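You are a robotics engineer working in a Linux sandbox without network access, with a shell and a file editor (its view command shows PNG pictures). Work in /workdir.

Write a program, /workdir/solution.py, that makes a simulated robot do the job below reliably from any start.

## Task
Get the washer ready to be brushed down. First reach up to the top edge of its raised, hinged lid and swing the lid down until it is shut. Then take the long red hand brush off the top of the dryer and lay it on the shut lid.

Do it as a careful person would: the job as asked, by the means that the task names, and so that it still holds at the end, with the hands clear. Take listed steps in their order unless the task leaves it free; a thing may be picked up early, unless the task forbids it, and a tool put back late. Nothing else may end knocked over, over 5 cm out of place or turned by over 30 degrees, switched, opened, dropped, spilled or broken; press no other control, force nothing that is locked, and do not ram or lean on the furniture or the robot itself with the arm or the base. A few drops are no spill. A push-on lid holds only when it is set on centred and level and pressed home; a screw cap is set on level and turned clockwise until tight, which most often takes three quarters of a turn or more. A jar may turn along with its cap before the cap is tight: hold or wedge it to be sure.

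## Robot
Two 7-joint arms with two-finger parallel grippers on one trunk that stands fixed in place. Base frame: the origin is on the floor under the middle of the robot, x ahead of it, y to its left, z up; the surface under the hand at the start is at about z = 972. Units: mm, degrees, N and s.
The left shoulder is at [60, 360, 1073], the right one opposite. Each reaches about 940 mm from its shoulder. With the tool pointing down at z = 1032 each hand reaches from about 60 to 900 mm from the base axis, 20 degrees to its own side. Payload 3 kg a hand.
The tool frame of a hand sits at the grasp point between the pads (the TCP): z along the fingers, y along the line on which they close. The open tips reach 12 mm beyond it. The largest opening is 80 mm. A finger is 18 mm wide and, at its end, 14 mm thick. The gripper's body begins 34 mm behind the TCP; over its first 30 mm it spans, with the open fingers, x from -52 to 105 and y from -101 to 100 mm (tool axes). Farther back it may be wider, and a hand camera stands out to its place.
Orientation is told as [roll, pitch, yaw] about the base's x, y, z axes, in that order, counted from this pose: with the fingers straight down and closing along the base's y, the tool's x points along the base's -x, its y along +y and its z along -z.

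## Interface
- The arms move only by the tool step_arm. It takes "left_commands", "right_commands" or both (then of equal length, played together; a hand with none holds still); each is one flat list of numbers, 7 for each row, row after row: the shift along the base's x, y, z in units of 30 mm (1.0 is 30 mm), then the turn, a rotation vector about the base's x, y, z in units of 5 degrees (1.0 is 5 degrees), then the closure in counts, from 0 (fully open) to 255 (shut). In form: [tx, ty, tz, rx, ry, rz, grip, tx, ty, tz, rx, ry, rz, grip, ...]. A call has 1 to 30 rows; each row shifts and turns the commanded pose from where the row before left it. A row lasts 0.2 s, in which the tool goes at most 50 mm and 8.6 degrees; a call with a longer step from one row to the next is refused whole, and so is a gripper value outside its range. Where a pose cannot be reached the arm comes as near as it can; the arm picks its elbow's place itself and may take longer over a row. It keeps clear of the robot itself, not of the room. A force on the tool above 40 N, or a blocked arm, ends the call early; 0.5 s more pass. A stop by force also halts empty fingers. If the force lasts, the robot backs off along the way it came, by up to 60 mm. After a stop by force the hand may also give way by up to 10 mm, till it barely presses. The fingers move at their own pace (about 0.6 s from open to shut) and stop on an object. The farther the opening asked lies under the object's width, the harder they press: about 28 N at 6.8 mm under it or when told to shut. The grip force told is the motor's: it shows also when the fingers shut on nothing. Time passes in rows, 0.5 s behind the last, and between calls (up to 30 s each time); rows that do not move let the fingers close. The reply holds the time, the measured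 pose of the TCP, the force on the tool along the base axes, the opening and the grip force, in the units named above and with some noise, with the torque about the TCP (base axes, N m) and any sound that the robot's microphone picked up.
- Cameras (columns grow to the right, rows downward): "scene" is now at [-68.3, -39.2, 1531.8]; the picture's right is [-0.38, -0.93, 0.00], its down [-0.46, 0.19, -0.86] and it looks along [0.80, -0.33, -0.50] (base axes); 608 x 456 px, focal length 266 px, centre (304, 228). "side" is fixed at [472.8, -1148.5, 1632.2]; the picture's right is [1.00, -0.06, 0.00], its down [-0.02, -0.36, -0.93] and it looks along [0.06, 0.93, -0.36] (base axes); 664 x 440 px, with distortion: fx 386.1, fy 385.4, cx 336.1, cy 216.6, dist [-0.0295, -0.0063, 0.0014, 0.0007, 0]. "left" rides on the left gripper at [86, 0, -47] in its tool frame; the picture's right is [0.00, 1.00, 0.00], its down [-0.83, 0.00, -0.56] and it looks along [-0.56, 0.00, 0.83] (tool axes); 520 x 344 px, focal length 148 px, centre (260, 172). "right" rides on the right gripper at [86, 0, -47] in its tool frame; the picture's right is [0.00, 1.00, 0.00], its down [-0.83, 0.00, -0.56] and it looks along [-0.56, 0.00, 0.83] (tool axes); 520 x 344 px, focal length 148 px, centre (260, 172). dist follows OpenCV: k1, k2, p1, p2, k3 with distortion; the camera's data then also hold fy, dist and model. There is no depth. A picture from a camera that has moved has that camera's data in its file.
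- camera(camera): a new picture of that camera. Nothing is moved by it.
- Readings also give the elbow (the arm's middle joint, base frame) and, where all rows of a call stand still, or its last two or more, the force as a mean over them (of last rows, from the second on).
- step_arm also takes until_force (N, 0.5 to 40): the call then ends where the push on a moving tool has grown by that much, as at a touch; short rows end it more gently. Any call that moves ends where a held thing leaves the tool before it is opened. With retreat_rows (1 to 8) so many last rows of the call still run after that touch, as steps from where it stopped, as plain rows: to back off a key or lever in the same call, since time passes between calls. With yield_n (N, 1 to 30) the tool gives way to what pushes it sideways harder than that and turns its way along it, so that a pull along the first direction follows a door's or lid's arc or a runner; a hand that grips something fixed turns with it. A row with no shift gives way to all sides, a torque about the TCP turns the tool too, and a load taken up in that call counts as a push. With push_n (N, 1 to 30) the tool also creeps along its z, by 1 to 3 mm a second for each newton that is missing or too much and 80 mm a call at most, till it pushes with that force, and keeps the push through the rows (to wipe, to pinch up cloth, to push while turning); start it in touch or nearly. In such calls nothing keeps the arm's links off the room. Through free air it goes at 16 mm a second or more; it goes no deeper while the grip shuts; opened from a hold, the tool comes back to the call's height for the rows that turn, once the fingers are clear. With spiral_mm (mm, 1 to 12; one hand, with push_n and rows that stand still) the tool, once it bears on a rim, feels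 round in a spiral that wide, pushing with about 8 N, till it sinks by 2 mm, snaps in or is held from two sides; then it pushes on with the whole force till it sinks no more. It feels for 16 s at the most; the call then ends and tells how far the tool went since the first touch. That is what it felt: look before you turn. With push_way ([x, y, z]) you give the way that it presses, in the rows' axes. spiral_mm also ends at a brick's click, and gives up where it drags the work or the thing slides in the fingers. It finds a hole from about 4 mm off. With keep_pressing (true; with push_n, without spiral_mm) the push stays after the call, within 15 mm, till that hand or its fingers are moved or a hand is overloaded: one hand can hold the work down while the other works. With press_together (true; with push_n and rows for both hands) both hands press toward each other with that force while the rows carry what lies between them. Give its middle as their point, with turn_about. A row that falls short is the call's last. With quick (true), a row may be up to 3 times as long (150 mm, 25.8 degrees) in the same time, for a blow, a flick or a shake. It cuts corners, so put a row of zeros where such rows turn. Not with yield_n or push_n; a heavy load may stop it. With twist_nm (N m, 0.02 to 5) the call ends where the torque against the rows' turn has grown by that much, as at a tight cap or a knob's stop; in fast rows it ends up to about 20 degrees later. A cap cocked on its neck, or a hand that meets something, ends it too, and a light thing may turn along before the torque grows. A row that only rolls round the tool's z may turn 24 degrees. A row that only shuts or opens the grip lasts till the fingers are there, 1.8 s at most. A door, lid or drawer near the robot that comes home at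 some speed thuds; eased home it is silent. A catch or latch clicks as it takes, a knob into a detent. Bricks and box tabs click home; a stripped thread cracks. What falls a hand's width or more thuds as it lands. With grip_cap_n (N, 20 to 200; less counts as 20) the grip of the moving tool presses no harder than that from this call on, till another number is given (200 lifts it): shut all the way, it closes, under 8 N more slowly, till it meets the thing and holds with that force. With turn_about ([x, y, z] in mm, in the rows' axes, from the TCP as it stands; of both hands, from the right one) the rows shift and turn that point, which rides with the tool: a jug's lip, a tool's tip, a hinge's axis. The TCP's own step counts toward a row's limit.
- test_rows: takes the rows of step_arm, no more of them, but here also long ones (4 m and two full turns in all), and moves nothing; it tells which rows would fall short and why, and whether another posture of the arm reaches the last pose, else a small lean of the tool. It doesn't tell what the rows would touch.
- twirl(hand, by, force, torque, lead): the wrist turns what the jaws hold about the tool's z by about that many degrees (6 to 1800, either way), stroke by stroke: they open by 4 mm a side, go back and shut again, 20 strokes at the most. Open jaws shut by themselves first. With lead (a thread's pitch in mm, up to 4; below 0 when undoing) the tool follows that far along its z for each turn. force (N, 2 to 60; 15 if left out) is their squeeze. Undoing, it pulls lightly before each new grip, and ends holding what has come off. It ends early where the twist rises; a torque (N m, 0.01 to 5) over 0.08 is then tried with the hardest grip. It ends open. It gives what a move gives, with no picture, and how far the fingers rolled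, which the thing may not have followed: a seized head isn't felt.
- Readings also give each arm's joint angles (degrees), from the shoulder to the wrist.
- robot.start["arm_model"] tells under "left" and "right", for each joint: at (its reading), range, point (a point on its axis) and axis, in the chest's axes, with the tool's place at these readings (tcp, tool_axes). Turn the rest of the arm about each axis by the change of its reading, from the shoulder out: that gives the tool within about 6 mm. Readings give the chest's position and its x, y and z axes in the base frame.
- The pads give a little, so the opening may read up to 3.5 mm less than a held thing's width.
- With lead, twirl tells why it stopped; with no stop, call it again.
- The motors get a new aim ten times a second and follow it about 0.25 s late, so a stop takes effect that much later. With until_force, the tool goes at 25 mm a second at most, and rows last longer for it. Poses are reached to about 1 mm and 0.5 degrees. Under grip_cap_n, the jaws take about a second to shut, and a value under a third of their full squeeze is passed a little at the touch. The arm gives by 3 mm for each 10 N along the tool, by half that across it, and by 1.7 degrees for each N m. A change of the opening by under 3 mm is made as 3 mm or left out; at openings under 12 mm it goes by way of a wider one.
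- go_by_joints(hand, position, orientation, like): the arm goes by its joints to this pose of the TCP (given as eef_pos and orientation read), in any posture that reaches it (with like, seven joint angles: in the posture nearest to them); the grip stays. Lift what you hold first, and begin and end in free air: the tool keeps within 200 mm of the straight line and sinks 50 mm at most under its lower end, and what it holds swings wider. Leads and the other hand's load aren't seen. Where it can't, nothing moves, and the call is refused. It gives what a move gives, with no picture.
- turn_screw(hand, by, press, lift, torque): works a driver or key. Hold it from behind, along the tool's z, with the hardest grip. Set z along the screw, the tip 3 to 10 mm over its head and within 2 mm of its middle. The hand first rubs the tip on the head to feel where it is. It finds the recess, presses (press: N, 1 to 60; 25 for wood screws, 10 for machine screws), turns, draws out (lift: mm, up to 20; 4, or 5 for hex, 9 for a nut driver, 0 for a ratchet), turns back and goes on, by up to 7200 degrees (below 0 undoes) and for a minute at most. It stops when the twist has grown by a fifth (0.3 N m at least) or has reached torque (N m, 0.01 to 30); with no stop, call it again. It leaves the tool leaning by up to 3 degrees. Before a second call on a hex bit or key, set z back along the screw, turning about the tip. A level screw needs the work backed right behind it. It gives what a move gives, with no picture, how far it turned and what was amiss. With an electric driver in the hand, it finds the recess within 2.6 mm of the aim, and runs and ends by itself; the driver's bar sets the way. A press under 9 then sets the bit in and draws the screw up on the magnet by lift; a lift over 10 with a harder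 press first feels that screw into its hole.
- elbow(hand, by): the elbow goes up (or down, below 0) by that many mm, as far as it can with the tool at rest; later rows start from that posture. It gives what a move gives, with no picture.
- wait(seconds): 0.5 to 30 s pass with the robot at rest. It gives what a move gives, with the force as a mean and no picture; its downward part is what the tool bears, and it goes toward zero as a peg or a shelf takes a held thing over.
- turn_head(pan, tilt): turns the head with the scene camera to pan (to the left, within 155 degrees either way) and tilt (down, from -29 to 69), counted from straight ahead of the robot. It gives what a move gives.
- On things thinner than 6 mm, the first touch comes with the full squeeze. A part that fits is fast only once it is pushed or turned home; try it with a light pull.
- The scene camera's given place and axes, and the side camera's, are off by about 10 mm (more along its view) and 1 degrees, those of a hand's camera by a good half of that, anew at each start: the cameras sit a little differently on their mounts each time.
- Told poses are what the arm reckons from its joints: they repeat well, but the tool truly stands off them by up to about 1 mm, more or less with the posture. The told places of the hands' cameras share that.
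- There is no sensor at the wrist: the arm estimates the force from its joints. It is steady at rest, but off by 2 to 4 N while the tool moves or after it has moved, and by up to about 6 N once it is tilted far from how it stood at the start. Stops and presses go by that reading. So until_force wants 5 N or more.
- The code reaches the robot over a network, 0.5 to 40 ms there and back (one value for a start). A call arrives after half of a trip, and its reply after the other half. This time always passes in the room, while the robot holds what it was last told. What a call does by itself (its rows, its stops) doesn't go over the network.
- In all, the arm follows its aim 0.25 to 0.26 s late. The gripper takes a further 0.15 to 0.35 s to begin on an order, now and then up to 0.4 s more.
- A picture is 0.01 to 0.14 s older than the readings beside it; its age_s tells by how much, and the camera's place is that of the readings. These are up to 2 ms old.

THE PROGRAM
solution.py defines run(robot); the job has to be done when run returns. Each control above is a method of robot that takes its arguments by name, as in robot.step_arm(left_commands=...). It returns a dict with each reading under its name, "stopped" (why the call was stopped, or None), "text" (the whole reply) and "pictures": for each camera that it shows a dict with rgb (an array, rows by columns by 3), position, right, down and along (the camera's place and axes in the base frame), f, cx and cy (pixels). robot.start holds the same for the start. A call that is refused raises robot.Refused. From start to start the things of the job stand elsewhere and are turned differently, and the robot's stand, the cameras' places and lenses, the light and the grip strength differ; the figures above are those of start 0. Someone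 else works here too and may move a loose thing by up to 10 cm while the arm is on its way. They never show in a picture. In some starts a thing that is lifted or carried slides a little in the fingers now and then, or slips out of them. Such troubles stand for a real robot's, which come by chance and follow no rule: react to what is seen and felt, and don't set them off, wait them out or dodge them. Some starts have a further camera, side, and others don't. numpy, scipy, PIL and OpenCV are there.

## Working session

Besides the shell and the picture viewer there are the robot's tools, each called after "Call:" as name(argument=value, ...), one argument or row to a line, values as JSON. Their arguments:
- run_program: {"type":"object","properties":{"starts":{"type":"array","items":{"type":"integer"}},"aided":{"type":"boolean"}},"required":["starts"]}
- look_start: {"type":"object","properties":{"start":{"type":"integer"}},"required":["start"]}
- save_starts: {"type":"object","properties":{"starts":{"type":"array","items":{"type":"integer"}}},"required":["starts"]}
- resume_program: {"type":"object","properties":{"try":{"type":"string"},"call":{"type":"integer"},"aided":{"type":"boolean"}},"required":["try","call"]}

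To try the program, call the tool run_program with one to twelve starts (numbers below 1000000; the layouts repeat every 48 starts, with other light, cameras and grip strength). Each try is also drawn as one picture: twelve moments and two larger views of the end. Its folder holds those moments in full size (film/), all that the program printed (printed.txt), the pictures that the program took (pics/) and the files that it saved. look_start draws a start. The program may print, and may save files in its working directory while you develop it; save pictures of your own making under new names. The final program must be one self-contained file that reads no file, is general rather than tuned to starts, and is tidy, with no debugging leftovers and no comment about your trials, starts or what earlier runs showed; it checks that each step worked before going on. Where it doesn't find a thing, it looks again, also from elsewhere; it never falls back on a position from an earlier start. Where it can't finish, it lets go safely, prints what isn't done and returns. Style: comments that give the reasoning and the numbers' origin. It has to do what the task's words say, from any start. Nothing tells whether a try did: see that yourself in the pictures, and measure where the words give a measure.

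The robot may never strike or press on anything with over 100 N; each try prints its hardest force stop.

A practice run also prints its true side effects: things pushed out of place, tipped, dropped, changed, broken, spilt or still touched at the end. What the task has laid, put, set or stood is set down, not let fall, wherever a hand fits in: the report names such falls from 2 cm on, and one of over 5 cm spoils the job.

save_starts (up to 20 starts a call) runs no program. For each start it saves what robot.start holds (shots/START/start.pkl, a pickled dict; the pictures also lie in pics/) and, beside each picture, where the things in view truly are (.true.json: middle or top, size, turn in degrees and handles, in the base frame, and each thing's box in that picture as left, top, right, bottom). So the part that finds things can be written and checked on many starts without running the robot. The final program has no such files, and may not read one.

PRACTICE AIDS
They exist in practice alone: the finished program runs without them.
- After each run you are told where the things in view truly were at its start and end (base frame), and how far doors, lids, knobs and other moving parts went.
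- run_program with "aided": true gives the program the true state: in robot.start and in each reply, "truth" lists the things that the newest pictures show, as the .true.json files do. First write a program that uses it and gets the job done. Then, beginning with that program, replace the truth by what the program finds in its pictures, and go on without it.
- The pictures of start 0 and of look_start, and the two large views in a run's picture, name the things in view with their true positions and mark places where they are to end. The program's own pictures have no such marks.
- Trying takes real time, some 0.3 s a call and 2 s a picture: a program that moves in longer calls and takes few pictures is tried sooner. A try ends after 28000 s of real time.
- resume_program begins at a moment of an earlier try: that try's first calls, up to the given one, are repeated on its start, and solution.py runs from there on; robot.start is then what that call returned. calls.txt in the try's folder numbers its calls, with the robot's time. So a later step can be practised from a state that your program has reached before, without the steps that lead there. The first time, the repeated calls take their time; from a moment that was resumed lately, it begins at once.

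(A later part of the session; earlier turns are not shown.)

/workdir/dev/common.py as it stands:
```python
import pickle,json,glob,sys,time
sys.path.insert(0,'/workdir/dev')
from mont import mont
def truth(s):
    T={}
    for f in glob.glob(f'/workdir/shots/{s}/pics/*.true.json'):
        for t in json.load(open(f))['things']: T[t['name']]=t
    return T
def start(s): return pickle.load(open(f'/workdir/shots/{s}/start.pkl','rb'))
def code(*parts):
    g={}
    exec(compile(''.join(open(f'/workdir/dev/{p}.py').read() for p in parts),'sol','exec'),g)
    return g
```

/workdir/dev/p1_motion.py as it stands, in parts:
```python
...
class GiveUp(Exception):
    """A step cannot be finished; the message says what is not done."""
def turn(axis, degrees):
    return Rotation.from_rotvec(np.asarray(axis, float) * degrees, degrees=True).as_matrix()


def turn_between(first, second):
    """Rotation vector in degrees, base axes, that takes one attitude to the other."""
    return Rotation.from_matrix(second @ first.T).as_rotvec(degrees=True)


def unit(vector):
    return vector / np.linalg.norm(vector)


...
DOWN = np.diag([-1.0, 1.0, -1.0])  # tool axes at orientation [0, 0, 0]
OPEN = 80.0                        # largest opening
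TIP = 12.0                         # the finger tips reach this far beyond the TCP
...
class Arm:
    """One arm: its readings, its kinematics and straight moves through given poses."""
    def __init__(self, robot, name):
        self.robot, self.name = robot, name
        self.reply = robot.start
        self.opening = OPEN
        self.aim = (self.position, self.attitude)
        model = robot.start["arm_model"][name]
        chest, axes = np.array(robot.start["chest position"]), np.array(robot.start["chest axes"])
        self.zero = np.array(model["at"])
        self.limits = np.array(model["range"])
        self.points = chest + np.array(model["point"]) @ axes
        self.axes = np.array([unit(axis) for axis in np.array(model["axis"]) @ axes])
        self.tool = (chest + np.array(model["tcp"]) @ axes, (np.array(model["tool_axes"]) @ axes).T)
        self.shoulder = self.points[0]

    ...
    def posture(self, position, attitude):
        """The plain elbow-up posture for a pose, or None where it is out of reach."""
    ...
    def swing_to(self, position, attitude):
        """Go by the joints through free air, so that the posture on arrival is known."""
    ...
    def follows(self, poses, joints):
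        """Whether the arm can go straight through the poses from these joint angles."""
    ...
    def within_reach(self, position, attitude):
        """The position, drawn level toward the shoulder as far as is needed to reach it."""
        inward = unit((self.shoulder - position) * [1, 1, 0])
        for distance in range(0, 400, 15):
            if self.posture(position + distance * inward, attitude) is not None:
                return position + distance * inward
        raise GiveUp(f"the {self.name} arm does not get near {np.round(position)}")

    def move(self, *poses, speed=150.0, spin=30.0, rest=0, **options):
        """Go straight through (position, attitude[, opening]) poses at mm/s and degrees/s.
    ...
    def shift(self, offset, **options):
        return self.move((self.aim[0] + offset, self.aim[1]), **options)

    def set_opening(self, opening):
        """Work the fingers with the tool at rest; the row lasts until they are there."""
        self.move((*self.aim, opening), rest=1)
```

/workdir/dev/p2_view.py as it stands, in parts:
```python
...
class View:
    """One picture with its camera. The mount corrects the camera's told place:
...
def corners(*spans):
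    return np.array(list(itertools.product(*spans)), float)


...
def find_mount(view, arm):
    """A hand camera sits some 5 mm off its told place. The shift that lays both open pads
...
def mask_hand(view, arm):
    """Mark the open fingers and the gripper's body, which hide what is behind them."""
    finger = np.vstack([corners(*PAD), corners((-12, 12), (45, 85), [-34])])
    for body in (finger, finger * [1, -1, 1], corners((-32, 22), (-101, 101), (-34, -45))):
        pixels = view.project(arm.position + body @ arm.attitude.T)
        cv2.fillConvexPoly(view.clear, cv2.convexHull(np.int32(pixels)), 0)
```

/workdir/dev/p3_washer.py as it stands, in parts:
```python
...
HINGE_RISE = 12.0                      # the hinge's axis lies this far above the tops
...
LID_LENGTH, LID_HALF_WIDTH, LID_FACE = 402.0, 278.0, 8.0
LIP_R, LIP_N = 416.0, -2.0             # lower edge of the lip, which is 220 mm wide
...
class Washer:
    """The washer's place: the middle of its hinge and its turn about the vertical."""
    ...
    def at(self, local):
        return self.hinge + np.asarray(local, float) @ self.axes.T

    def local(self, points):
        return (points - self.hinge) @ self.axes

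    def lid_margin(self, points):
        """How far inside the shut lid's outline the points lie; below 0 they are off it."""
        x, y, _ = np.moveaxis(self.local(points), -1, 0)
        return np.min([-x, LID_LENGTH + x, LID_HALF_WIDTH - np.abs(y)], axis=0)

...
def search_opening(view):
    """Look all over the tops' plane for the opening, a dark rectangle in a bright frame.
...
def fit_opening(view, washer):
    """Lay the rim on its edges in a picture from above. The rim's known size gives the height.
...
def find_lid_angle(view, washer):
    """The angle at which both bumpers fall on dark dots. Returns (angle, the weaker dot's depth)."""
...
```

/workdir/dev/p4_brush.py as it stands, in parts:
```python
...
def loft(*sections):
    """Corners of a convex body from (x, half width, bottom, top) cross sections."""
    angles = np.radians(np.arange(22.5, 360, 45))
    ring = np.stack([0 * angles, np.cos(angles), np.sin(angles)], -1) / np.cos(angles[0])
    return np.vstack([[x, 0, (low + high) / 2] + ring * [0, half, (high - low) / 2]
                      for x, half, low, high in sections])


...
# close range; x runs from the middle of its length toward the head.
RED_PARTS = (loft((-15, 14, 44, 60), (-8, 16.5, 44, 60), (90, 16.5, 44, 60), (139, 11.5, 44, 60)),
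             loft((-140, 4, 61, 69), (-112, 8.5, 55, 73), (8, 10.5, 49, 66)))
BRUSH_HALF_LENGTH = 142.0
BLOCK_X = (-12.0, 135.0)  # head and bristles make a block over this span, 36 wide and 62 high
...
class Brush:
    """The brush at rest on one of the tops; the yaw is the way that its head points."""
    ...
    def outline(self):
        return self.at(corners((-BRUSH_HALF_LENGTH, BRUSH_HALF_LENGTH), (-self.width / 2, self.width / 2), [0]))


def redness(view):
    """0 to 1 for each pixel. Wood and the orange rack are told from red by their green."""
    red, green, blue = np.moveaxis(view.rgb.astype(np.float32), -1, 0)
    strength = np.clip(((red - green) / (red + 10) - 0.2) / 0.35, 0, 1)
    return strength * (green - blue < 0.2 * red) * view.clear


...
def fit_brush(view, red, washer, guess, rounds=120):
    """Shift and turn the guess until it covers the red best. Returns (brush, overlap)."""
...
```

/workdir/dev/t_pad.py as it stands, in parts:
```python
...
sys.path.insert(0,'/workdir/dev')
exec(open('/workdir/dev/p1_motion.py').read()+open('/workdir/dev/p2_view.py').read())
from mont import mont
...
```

```bash
cd /workdir && python3 - <<'EOF'
s=open('dev/p4_brush.py').read()
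a=s.index("RED_PARTS = ");b=s.index("BRUSH_HALF_LENGTH =")
s=s[:a]+'''RED_PARTS = (loft((-17, 15, 43, 60), (-12, 17, 43, 60), (100, 17, 43, 60), (139, 12.5, 43, 60)),
             loft((-141, 7, 61, 69), (-106, 10.5, 54, 73), (8, 11, 48, 66)))
'''+s[b:]
open('dev/p4_brush.py','w').write(s)
s=open('dev/p1_motion.py').read()
s=s.replace("        self.aim = (self.position, self.attitude)\n        model =","        self.aim = (self.position, self.attitude)\n        self.mounts = []  # what its camera's pictures have told of the camera's true place\n        model =")
open('dev/p1_motion.py','w').write(s)
s=open('dev/p2_view.py').read()
s+='''

def hand_view(arm, picture=None, calibrate=False):
    """A view from the open hand. Calibrate only with nothing dark close to the pads."""
    if picture is None:
        picture = arm.robot.camera(camera=arm.name)["pictures"][arm.name]
    view = View(picture)
    if calibrate:
        mount, contrast = find_mount(view, arm)
        if contrast > 0.25:  # pads that are laid right give 0.35 or more
            arm.mounts.append(mount)
    if arm.mounts:
        view.mount = np.median(arm.mounts, axis=0)
    mask_hand(view, arm)
    return view


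def head_views(robot):
    """Views from the head, turned across all that lies in front of the robot."""
    for pan in (0, -35, 35):
        robot.turn_head(pan=pan, tilt=35)
        yield View(robot.camera(camera="scene")["pictures"]["scene"])
'''
open('dev/p2_view.py','w').write(s)
EOF
cat > dev/p5_lid.py <<'EOF'


# ----------------------------------------------------------------------- shutting the lid

OPENING_SCORE = 0.4  # the opening scores 0.45 to 0.6, other dark patches 0.3 at most


def locate_washer(robot, left, right):
    """Find the washer roughly from afar, then measure it with the left hand over its opening."""
    first = [View(robot.start["pictures"]["scene"]), hand_view(left, robot.start["pictures"]["left"], True)]
    for view in itertools.chain(first, head_views(robot)):
        rough, score = search_opening(view)
        if score < OPENING_SCORE:
            continue
        go_to_lookout(right, rough, DRYER_LOOKOUT)  # the lid could graze that hand where it starts
        for place in ((-250, 60, 290), (-290, -20, 330)):  # from here the whole rim is in view
            left.swing_to(left.within_reach(rough.at(place), rough.axes @ DOWN), rough.axes @ DOWN)
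            above = hand_view(left, calibrate=True)
            washer, score = search_opening(above)
            if score >= OPENING_SCORE:
                washer, share = fit_opening(above, washer)
                if share > 0.6:
                    return washer
    raise GiveUp("the washer's opening was not found")


def measure_lid(arm, washer):
    """The angle of the raised lid, from in front of its top edge; None if it is not up."""
    attitude = washer.axes @ turn(Y, -60) @ DOWN
    for place in ((-170, 40, 380), (-230, -20, 390)):
        arm.swing_to(washer.at(place), attitude)
        angle, depth = find_lid_angle(hand_view(arm, calibrate=True), washer)
        if depth > 0.15:  # the bumpers are about 0.4 darker than the lid around them
            return angle
    return None


class LidHold:
    """Poses of an open hand that has the lid's lip between its fingers, one above the other.

    The upper finger hooks over the lip and draws the lid off its rest. From some 85 degrees
    on the lid tips forward by its own weight and lies on the lower finger, which eases it
    down. The slope is the angle of the fingers below the level.
    """

    DEPTH = 23.0  # mm of finger beyond the lip's edge: midway between the tip and the palm

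    def __init__(self, washer, y, last_slope):
        self.washer, self.y, self.last_slope = washer, y, last_slope

    def pose(self, angle, slope, across, opening=OPEN):
        attitude = self.washer.axes @ turn(Y, slope - 90) @ turn(Z, -90) @ DOWN
        edge = self.washer.on_lid(angle, LIP_R, LIP_N, self.y)
        return edge + attitude @ [0, across, self.DEPTH - TIP], attitude, opening

    def hooked(self, angle, press):
        """The upper pad lies on the lip's edge, or that many mm into it."""
        return self.pose(angle, 30, -OPEN / 2 - press)

    def carried(self, angle, slope, opening=OPEN):
        """The lid lies on the lower finger: on its tip while the lid is the steeper of the two,
        else with the lip or, 14 mm behind that, its own edge. It is 6 mm thicker below the lip."""
        lean = np.radians(angle - slope)
        if lean > 0:
            below = (6 + self.DEPTH * np.sin(lean)) / np.cos(lean)
        else:
            below = max(0, 14 * np.sin(lean) + 6 * np.cos(lean))
        return self.pose(angle, slope, opening / 2 - below, opening)

    def approach(self, angle):
        position, attitude, _ = self.hooked(angle, -18)
        return [(position - 150 * self.washer.axes[:, 0], attitude), (position, attitude)]

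    def pull(self, angle):
        return [self.hooked(step, 3) for step in np.linspace(angle - 3, min(82, angle - 6), 3)]

    def tip_over(self):
        """The hand turns until its fingers lie along the lid."""
        return [self.carried(angle, slope) for angle, slope in ((78, 33), (72, 45), (66, 55), (60, 60))]

    def lower(self):
        """Down to where the lid is 1 degree over its catch and the finger clear of the ledge."""
        return [self.carried(angle, self.last_slope) for angle in (50, 40, 30, 20, 12, 6, 3.2)]


def plan_hold(arm, washer, angle):
    """A place on the lip and a last slope with which the arm can follow the whole swing.

    The lid ends close to the shoulder, so a place to the side is easier on the elbow. Below
    a slope of 55 degrees the gripper's body would come down on the washer's front.
    """
    places = sorted((85, -85), key=lambda y: abs(arm.shoulder[1] - 200 - washer.at([0, y, 0])[1]))
    for last_slope, y in itertools.product((57, 62, 68), places):
        hold = LidHold(washer, y, last_slope)
        way = hold.approach(angle) + hold.pull(angle) + hold.tip_over() + hold.lower()
        joints = arm.posture(*way[0])
        if joints is not None and arm.follows(way, joints):
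            return hold
    raise GiveUp("the arm cannot follow the lid's swing")


def swing_lid(arm, washer, angle):
    """Take the lid by its top edge and ease it down. Returns whether it came along."""
    hold = plan_hold(arm, washer, angle)
    front, above = hold.approach(angle)
    forward = washer.axes[:, 0]
    arm.swing_to(*front)
    # The lip's height is known to some 3 mm, so the touch is expected within 12 mm.
    if arm.move(above, speed=100) or not arm.move(hold.hooked(angle, 12), until_force=8):
        arm.move(above, front, speed=100)
        return False
    arm.move(*hold.pull(angle), speed=35, rest=2)
    arm.move(*hold.tip_over(), speed=60, spin=15)

    # With the fingers along the lid, a pinch tells whether it lies between them: it is 16 mm thick.
    arm.move(hold.carried(60, 60, 16), speed=25)
    arm.set_opening(0)
    held = 6 < arm.width < 25
    arm.set_opening(16)
    arm.move(hold.carried(60, 60), speed=25)
    if not held:
        arm.shift(-120 * forward + 40 * Z, speed=80)
        return False

    way = hold.lower()
    if arm.move(*way[:-2], speed=110) or arm.move(*way[-2:], speed=40):
        raise GiveUp(f"the lid was blocked on its way down: {arm.reply['stopped']}")
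    arm.shift(-35 * forward, speed=25)  # the finger slides out and the lid sinks on its catch
    arm.shift(-10 * forward + 100 * Z)
    return True


def press_lid(arm, washer):
    """The lid waits on its catch, 13 mm up at the front. Press it home with the shut finger
    tips, then feel its height. Returns whether it is shut."""
    attitude = washer.axes @ turn(Z, -90) @ DOWN
    y = np.clip(washer.local(arm.position)[1], -85, 85)
    shut = washer.on_lid(0, LID_LENGTH - 30, LID_FACE, y) + TIP * Z
    arm.swing_to(shut + 130 * Z, attitude)
    arm.move((shut + 30 * Z, attitude, 0), rest=2)
    is_shut = False
    for force in (20, 32, 36):  # a catch takes up to about 25 N
        # The arm gives 3 mm for 10 N, which is what the aim below the lid allows for.
        arm.move((shut - 0.3 * force * Z, attitude), speed=12, until_force=force)
        arm.move((shut + 24 * Z, attitude), speed=60)
        touched = arm.move((shut - 10 * Z, attitude), speed=12, until_force=6)
        is_shut = bool(touched) and abs(arm.position[2] - shut[2]) < 6.5
        if is_shut or not touched:
            break
    arm.move((shut + 30 * Z, attitude), (shut + 160 * Z, attitude, OPEN), rest=2)
    return is_shut


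def opening_shows(arm, washer):
    """Whether the dark opening is still to be seen from above, that is, the lid is still up."""
    arm.swing_to(washer.at([-330, 60, 330]), washer.axes @ DOWN)
    return search_opening(hand_view(arm))[1] >= OPENING_SCORE


def shut_lid(arm, washer):
    for _ in range(4):
        angle = measure_lid(arm, washer)
        is_down = not opening_shows(arm, washer) if angle is None else swing_lid(arm, washer, angle)
        if is_down and press_lid(arm, washer):
            return
    raise GiveUp("the lid did not shut")
EOF
cat > dev/p6_job.py <<'EOF'


# ----------------------------------------------------------------------- moving the brush

# Places in washer axes for a hand that looks down on the dryer, between the machines or on the lid.
DRYER_LOOKOUT, GAP_LOOKOUT, LID_LOOKOUT = (-330, -640, 290), (-400, -330, 290), (-300, 0, 290)
SEEN = 0.6      # overlap from which a fit counts: the brush gives about 0.9 from a hand's camera
HOVER = 165.0   # height of the TCP over the surface for the close look
# The bristles travel this far over the dryer: 15 mm over the soap, 25 mm over the lid, and
# low enough for a slip to do no harm.
CARRY = 45.0
# Corners of the fingers, the gripper's body and its camera, in tool axes.
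HAND = np.vstack([corners((-9, 9), (-54, 54), [TIP]), corners((-22, 22), (-101, 101), (-34, -100)),
                  corners((-52, 105), (-45, 45), (-45, -100))])


def go_to_lookout(arm, washer, place):
    attitude = washer.axes @ DOWN
    arm.swing_to(arm.within_reach(washer.at(place), attitude), attitude)


def park(arm, washer):
    """Out of the other arm's way and clear of everything: the right hand high over the dryer,
    the left one high up beside its shoulder."""
    if arm.name == "right":
        go_to_lookout(arm, washer, DRYER_LOOKOUT)
    else:
        arm.swing_to(arm.shoulder + [280, 190, 300], DOWN)


def locate_brush(arm, washer, right):
    """Look from where the hand is, then from the other lookouts and from the head."""
    def views():
        yield hand_view(arm, calibrate=not arm.mounts)
        if arm is not right:
            go_to_lookout(arm, washer, LID_LOOKOUT)
            yield hand_view(arm)
            park(arm, washer)
        for place in (GAP_LOOKOUT, LID_LOOKOUT, DRYER_LOOKOUT):
            go_to_lookout(right, washer, place)
            yield hand_view(right, calibrate=True)
        yield from head_views(arm.robot)

    for view in views():
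        brush, score = search_brush(view, washer)
        if score > SEEN:
            return brush
    raise GiveUp("the brush was not found on the machines")


def clears_consoles(washer, position, attitude):
    """The consoles rise from 42 mm (washer) and 87 mm (dryer) behind the hinge and lean back
    by 0.48 mm a mm. Their dials stand out by 16 mm; 12 mm more are kept as a margin."""
    x, y, z = washer.local(position + HAND @ attitude.T).T
    return np.all(x < np.where(y > -365, 42, 87) + 0.48 * (z + HINGE_RISE) - 28)


def plan_grasp(arm, washer, brush, tries):
    """A pose across the block of head and bristles, near the brush's balance point.

    The hand stands upright if it can. Where the brush is far off or close to a console, the
    hand leans back toward the shoulder: up to 12 degrees along the brush, from where its body
    would meet the handle, and further across it. Each new try takes another spot.
    """
    spots = np.roll([35, 55, 15, 80], -tries)
    # Of the two ways round, the one nearer to 75 degrees leaves the wrist the most room.
    yaws = sorted((brush.yaw, brush.yaw + 180), key=lambda yaw: abs((yaw - 75 + 180) % 360 - 180))
    choices = itertools.product(range(2), range(4), (0, 6, 12), (0, 4, 8, 14, 22, 30))
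    for flip, spot, pitch, roll in sorted(choices, key=lambda choice: np.dot(choice, [5, 4, 0.5, 1])):
        position = brush.at([spots[spot], 0, brush.height - 11])
        outward = np.sign((position - arm.shoulder) @ turn(Z, yaws[flip]))
        level = turn(Z, yaws[flip]) @ turn(Y, -outward[0] * pitch) @ DOWN
        attitude = turn(turn(Z, yaws[flip]) @ X, outward[1] * roll) @ level
        if clears_consoles(washer, position, attitude) and arm.posture(position + CARRY * Z, attitude) is not None:
            return position, attitude, level
    return None


def plan_carry(arm, washer, brush, grasp):
    """Poses that take the held brush to above the lid's middle, or as near to it as the arm
    gets. The last one is where the brush touches down."""
    position, attitude, level = grasp
    lifted = position + (washer.top + CARRY - brush.foot[2]) * Z
    # The brush first comes forward to where its handle, 180 mm long, swings clear of the consoles.
    clear = lifted - max(0, washer.local(lifted)[0] + 170) * washer.axes[:, 0]
    clear = arm.within_reach(clear, level)
    middle = washer.at([-LID_LENGTH / 2, 0, LID_FACE])
    inward = unit((arm.shoulder - middle) * [1, 1, 0])
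    options = []
    for swing, distance in itertools.product(range(-90, 91, 15), range(0, 400, 15)):
        laid = Brush(washer, *(middle + distance * inward)[:2], brush.yaw + swing, brush.roll)
        if washer.lid_margin(laid.at([[x, 0, 0] for x in BLOCK_X])).min() > 30:
            overhang = max(0, 30 - washer.lid_margin(laid.outline()).min())
            # Lengthwise to the gap between the machines, a brush that slipped could fall into it.
            lengthwise = abs(laid.axes[:, 0] @ washer.axes[:, 1]) < 0.5 and washer.lid_margin(position) < 0
            options.append((distance + 0.3 * abs(swing) + 2 * overhang + 100 * lengthwise, swing, laid))
    joints = arm.posture(lifted, attitude)
    for _, swing, laid in sorted(options, key=lambda option: option[0]):
        turned = turn(Z, swing) @ level
        down = laid.at((position - brush.foot) @ brush.axes)
        over = np.r_[down[:2], lifted[2]]
        way = [(lifted, attitude), (clear, level), (clear, turned), (over, turned), (down, turned)]
        if arm.posture(over, turned) is not None and arm.follows(way, joints):
            return way
    raise GiveUp("no way was found to carry the brush to the lid")


def has_moved(before, after, tolerance):
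    """Whether the head has shifted across the fingers by over the tolerance, or the brush
    has shifted along them by twice that, turned or rolled over."""
    along, across, _ = np.abs((after.at(35 * X) - before.at(35 * X)) @ before.axes)
    turned = abs((after.yaw - before.yaw + 180) % 360 - 180)
    return across > tolerance or along > 2 * tolerance or turned > tolerance or after.roll != before.roll


def rise(arm, washer):
    """Take the open hand straight up out of the brush's way, then on to the hover height."""
    position, attitude = arm.aim
    above = arm.within_reach(np.r_[position[:2], washer.lid_top + HOVER], attitude)
    arm.move((position + min(35, max(0, above[2] - position[2])) * Z, attitude), (above, attitude), speed=120)


def pick_up(arm, washer, brush, tries):
    """Get the fingers round the brush and shut them. Someone may move it meanwhile, so it is
    looked at from just above and again between the fingers. Returns the way to the lid, or
    None with the hand open and raised."""
    def hover(grasp):
        return arm.within_reach(np.r_[grasp[0][:2], brush.foot[2] + HOVER], grasp[1]), grasp[1]

    grasp = plan_grasp(arm, washer, brush, tries)
    if grasp is None:
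        raise GiveUp("the brush lies out of reach")
    arm.swing_to(*hover(grasp))
    seen, score = search_brush(hand_view(arm), washer)
    if score < SEEN or has_moved(brush, seen, 20):
        return None
    closer = plan_grasp(arm, washer, seen, tries)
    if closer is None or np.linalg.norm(turn_between(grasp[1], closer[1])) > 45:
        return None
    brush, (position, attitude, _) = seen, closer
    way = plan_carry(arm, washer, brush, closer)

    # From 40 mm up, where the tips are still over the brush, any touch ends the descent.
    if not arm.move((position + 40 * Z, attitude), speed=100) and not arm.move((position, attitude), until_force=10):
        view = hand_view(arm)
        seen, score = fit_brush(view, redness(view), washer, brush)
        if score > SEEN and not has_moved(brush, seen, 8):
            arm.set_opening(0)
            if abs(arm.width - brush.width) < 8:
                return way
            arm.set_opening(OPEN)
    rise(arm, washer)
    return None


def set_down(arm, height):
    """Lower the hand until what it holds stands on something, at about this height of the TCP.
    A touch that comes early is the end of a brush that hangs askew: a firmer push levels it."""
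    position, attitude = arm.aim
    for force in (8, 14):
        touched = arm.move((np.r_[position[:2], height - 12], attitude), until_force=force)
        if not touched or arm.position[2] < height + 4:
            break
    return bool(touched)


def carry(arm, washer, way):
    """Take the held brush along the way and set it down. Returns whether it stayed in the hand."""
    def holds():
        return arm.width > 10  # the handle is 20 mm thick, and empty fingers shut fully

    stopped = arm.move(way[0], speed=80) or not holds() or arm.move(*way[1:-1], speed=120, spin=35)
    laid = holds() and set_down(arm, way[-1][0][2] - 20 * bool(stopped)) and holds() and not stopped
    arm.set_opening(OPEN)
    rise(arm, washer)
    return laid


def lay_brush(left, right, washer):
    """Pick, carry, set down and look, until the brush is seen to lie well on the lid. The left
    hand takes over where the lid's middle is too far off for the right one."""
    middle = washer.at([-LID_LENGTH / 2, 0, LID_FACE])
    arm, laid, tries = right, False, 0
    for _ in range(16):
        brush = locate_brush(arm, washer, right)
        on_lid = washer.lid_margin(brush.outline()).min() > 20
        if laid and on_lid and (arm is left or np.linalg.norm(brush.foot - middle) < 120):
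            return
        nearer = left if washer.local(brush.foot)[1] > -LID_HALF_WIDTH and brush.foot[1] > 0 else right
        if nearer is not arm:
            park(arm, washer)
            arm = nearer
        way = pick_up(arm, washer, brush, tries // 2)
        tries = tries + 1 if way is None else 0
        if way is not None:
            laid = carry(arm, washer, way)
    raise GiveUp("the brush did not come to lie on the lid")


def clear_hands(arms, washer):
    """Let go of whatever is held, once it is supported, and take both hands away."""
    for arm in arms:
        try:
            if arm.opening < OPEN:
                if arm.width > 10:
                    set_down(arm, washer.top + 25)
                arm.set_opening(OPEN)
            if arm.position[2] < washer.top + HOVER - 10:
                rise(arm, washer)
            park(arm, washer)
        except (GiveUp, arm.robot.Refused) as trouble:
            print(f"The {arm.name} hand could not be taken away: {trouble}")


def run(robot):
    left, right = Arm(robot, "left"), Arm(robot, "right")
    washer, undone = None, "the lid is not shut and the brush is not on it"
    try:
        washer = locate_washer(robot, left, right)
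        shut_lid(left, washer)
        undone = "the lid is shut, but the brush is not laid on it"
        park(left, washer)
        lay_brush(left, right, washer)
        print("Done: the lid is shut and the brush lies on it.")
    except (GiveUp, robot.Refused) as trouble:
        print(f"Not done: {undone} ({trouble}).")
    if washer is not None:
        clear_hands((left, right), washer)
EOF
cat > dev/dbg.py <<'EOF'


# ---- development only
import time as _t
_LOG=open('log.txt','w') if __name__!='offline' else None
np.set_printoptions(precision=1,suppress=True,linewidth=220)
def _show(v):
    if isinstance(v,Washer): return f"W({v.hinge},{v.yaw:.2f})"
    if isinstance(v,Brush): return f"B({v.foot},{v.yaw:.1f},{v.roll})"
    if isinstance(v,LidHold): return f"Hold({v.y},{v.last_slope})"
    if isinstance(v,np.ndarray) and v.shape==(3,3): return str(Rotation.from_matrix(v@DOWN).as_euler('xyz',degrees=True).round())
    if isinstance(v,(tuple,list)): return '('+', '.join(_show(x) for x in v)+')'
    if isinstance(v,(float,np.floating)): return f"{v:.2f}"
    return str(v)
def _wrap(name):
    f=globals()[name]
    def g(*a,**k):
        t=_t.process_time();r=f(*a,**k)
        if not(name=='fit_brush' and _DEPTH[0]): print(f"{name} -> {_show(r)} [{_t.process_time()-t:.1f}s]",file=_LOG,flush=True)
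        return r
    globals()[name]=g
_DEPTH=[0]
_sb=search_brush
def search_brush(*a):
    _DEPTH[0]=1
    try: return _sb(*a)
    finally: _DEPTH[0]=0
for _n in 'search_opening fit_opening find_lid_angle find_mount plan_hold swing_lid press_lid search_brush fit_brush plan_grasp plan_carry set_down carry'.split(): _wrap(_n)
def _wrapm(name):
    f=getattr(Arm,name)
    def g(self,*a,**k):
        r=f(self,*a,**k);L=self.reply
        ex=[l for l in L['text'].split('\n') if l.startswith('heard')]
        print(f"  {L['clock']} {self.name} {name} {self.position} err{self.position-self.aim[0]} F{L[self.name+'_contact_force']} w{self.width} q{self.joints.round().astype(int)} {(L['stopped'] or '')[:110]} {ex or ''}",file=_LOG,flush=True)
        return r
    setattr(Arm,name,g)
_wrapm('move');_wrapm('swing_to')
EOF
cat > dev/build.sh <<'EOF'
#!/bin/bash
cd /workdir
cat dev/p1_motion.py dev/p2_view.py dev/p3_washer.py dev/p4_brush.py dev/p5_lid.py dev/p6_job.py > dev/final.py
cp dev/final.py solution.py
for f in "$@"; do cat dev/$f.py >> solution.py; done
python3 -m py_compile solution.py && wc -l solution.py; rm -rf __pycache__
EOF
chmod +x dev/build.sh; dev/build.sh dbg
cat > dev/t8.py <<'EOF'
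from common import *
globals().update(code('p1_motion','p2_view','p3_washer','p4_brush','p5_lid','p6_job'))
np.set_printoptions(precision=0,suppress=True,linewidth=200)
E=lambda v:Rotation.from_matrix(v@DOWN).as_euler('xyz',degrees=True)
for s in range(32):
    class Rb: start=start(s)
    L,R=Arm(Rb,'left'),Arm(Rb,'right');T=truth(s);W=Washer(T['washer lid']['pivot'],0)
    B=T['hand brush'];c=np.array(B['centre']);d=c-np.array(B['handles'][0]);b=Brush(W,c[0],c[1],np.degrees(np.arctan2(d[1],d[0])),0)
    t=time.time();h=plan_hold(L,W,92);t1=time.time();g=plan_grasp(R,W,b,0);t2=time.time();w=plan_carry(R,W,b,g)
    ok=[L.posture(W.at(p),A) is not None for p,A in(((-170,40,380),turn(Y,-60)@DOWN),((-230,-20,390),turn(Y,-60)@DOWN),((-330,60,330),DOWN),((-372,h.y,20),turn(Z,-90)@DOWN),((-372,h.y,150),turn(Z,-90)@DOWN))]
    print(s,W.hinge[:2],h.y,h.last_slope,all(ok),'grasp',((g[0]-b.foot)@b.axes)[0].round(),E(g[1]),'place',W.local(w[-1][0])[:2]+[201,0],E(w[-1][1]),f"{t1-t:.1f} {t2-t1:.1f} {time.time()-t2:.1f}")
EOF
cd dev; python3 t8.py
```

```text
932 solution.py
0 [788.  50.] 85 57 True grasp 35.0 [ 0.  0. 19.] place [29. 19.] [ 0.  0. 34.] 0.0 0.0 0.0
1 [788.  50.] 85 57 True grasp 35.0 [ 0.  0. -1.] place [ 30. -18.] [  0.   0. -31.] 0.0 0.0 0.0
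2 [788.  50.] 85 57 True grasp 35.0 [ 0.  0. -7.] place [-28.  21.] [  0.   0. -37.] 0.0 0.0 0.0
3 [838.  50.] 85 57 True grasp 35.0 [  0.   6. 124.] place [-20.  29.] [  0.   6. 124.] 0.0 0.0 0.0
4 [888. 350.] -85 57 True grasp 35.0 [ 0.  0. 87.] place [-137. -122.] [ 0.  0. 87.] 0.0 0.0 0.4
5 [788.   0.] 85 57 True grasp 35.0 [ 0.  0. 47.] place [24. 26.] [ 0.  0. 47.] 0.0 0.0 0.0
6 [888. 250.] 85 57 True grasp 35.0 [  0. -12.  76.] place [-39. -51.] [  0. -12.  61.] 0.0 0.0 0.1
7 [888. 350.] -85 57 True grasp 35.0 [-14.   0.  75.] place [-138. -112.] [  0.   0. 105.] 0.0 0.1 0.4
8 [788.  50.] 85 57 True grasp 35.0 [ 0.  0. 65.] place [-15. -32.] [ 0.  0. 65.] 0.0 0.0 0.0
9 [788. 250.] -85 57 True grasp 35.0 [0. 0. 2.] place [ -1. -52.] [  0.   0. -58.] 0.0 0.0 0.1
10 [888. 250.] 85 57 True grasp 35.0 [  0.   6. 152.] place [-62. -50.] [   0.    6. -148.] 0.0 0.0 0.1
11 [838. 300.] -85 57 True grasp 35.0 [  0.   0. 145.] place [-61. -89.] [ 0.  0. 70.] 0.0 0.0 0.1
12 [888. 250.] 85 57 True grasp 35.0 [ 0.  0. 88.] place [-64. -86.] [ 0.  0. 73.] 0.0 0.0 0.1
13 [838. 200.] -85 57 True grasp 35.0 [ 0.  0. 38.] place [  0. -48.] [  0.   0. -52.] 0.0 0.0 0.1
14 [788.  50.] 85 57 True grasp 35.0 [  0.   0. 144.] place [ 28. -21.] [  0.   0. 144.] 0.0 0.0 0.0
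15 [788.  50.] 85 57 True grasp 35.0 [ 0.  0. 42.] place [26. 23.] [ 0.  0. 42.] 0.0 0.0 0.0
16 [788.  50.] 85 57 True grasp 35.0 [  0.   0. 159.] place [-28.  21.] [  0.   0. 144.] 0.0 0.0 0.0
17 [838. 100.] 85 57 True grasp 35.0 [0. 0. 3.] place [29. 19.] [ 0.  0. 33.] 0.0 0.0 0.0
18 [838. 400.] -85 57 True grasp 35.0 [ 0.  0. 46.] place [ -84. -168.] [  0.   0. -44.] 0.0 0.0 0.5
19 [788.  50.] 85 57 True grasp 35.0 [  0.   0. 136.] place [-25.  24.] [  0.   0. 136.] 0.0 0.0 0.0
20 [838. 400.] -85 57 True grasp 35.0 [  0.   0. -12.] place [-106. -151.] [ 0.  0. 63.] 0.0 0.0 0.3
21 [788.  50.] 85 57 True grasp 35.0 [ 0.  0. 38.] place [28. 21.] [ 0.  0. 38.] 0.0 0.0 0.0
22 [788.  50.] 85 57 True grasp 35.0 [0. 0. 9.] place [-27. -22.] [ 0.  0. 39.] 0.0 0.0 0.0
23 [788.  50.] 85 57 True grasp 35.0 [  0.   0. 116.] place [-15.  31.] [  0.   0. 116.] 0.0 0.0 0.0
24 [788.  50.] 85 57 True grasp 35.0 [ 0.  0. 61.] place [-17. -31.] [ 0.  0. 61.] 0.0 0.0 0.0
25 [838. 300.] -85 57 True grasp 35.0 [ 0.  0. 70.] place [-94. -59.] [  0.   0. 115.] 0.0 0.0 0.2
26 [838.  50.] 85 57 True grasp 35.0 [ 0.  0. 47.] place [-24. -26.] [ 0.  0. 47.] 0.0 0.0 0.0
27 [888. 250.] 85 57 True grasp 35.0 [0. 0. 5.] place [-76. -79.] [ 0.  0. 50.] 0.0 0.0 0.1
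28 [788. 250.] -85 57 True grasp 35.0 [ 0.  0. 60.] place [-18. -30.] [ 0.  0. 60.] 0.0 0.0 0.0
29 [888. 250.] 85 57 True grasp 35.0 [ 0. -6.  1.] place [ -57. -103.] [  0.  -6. -59.] 0.0 0.0 0.2
30 [788.  50.] 85 57 True grasp 35.0 [ 0.  0. 44.] place [25. 24.] [ 0.  0. 44.] 0.0 0.0 0.0
31 [788.  50.] 85 57 True grasp 35.0 [  0.   0. 121.] place [ 18. -30.] [  0.   0. 121.] 0.0 0.0 0.0
```

Call:
run_program(
  starts=[0],
)

```text
start 0: the program ran to its end; ended at 125 s after 83 calls; force stops 0; side effects: none; picture: runs/011_start0/film.png
truly, at the start (base frame, mm): washer lid middle [796.0, 49.0, 1189.0], turned to 92.0 degrees (shut 0.0, open 104.0); hand brush middle [607.0, -532.0, 1011.0], turned 18.0 degrees; washer start button middle [862.0, -190.0, 1056.0], slid to -0.0 (shut 0.0, open 5.0); dryer heat dial middle [904.0, -456.0, 1058.0], turned to 0.0 degrees (shut 0.0, open 120.0)
truly, at the end (base frame, mm): washer lid middle [583.0, 49.0, 985.0], turned to -0.0 degrees (shut 0.0, open 104.0); hand brush middle [591.0, 55.0, 1031.0], turned 33.0 degrees; laundry soap bar middle [550.0, -845.0, 987.0], turned -90.0 degrees
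truly, parts that move: washer lid turns from 0 (shut) to 104 (open) degrees: 92 at the start, -0 to 92 on the way, -0 at the end; washer start button slides from 0 (shut) to 5 (open) mm: -0 at the start, -0 to -0 on the way, -0 at the end; dryer heat dial turns from 0 (shut) to 120 (open) degrees: 0 at the start, 0 to 0 on the way, 0 at the end; dryer wrinkle care dial turns from 0 (shut) to 60 (open) degrees: 0 at the start, 0 to 0 on the way, 0 at the end; dryer timer dial turns from 0 (shut) to 180 (open) degrees: -0 at the start, -0 to -0 on the way, -0 at the end; dryer start button slides from 0 (shut) to 5 (open) mm: -0 at the start, -0 to -0 on the way, -0 at the end; washer temperature dial turns from 0 (shut) to 120 (open) degrees: 0 at the start, 0 to 0 on the way, 0 at the end; washer load size dial turns from 0 (shut) to 120 (open) degrees: 60 at the start, 60 to 60 on the way, 60 at the end
Done: the lid is shut and the brush lies on it.
```

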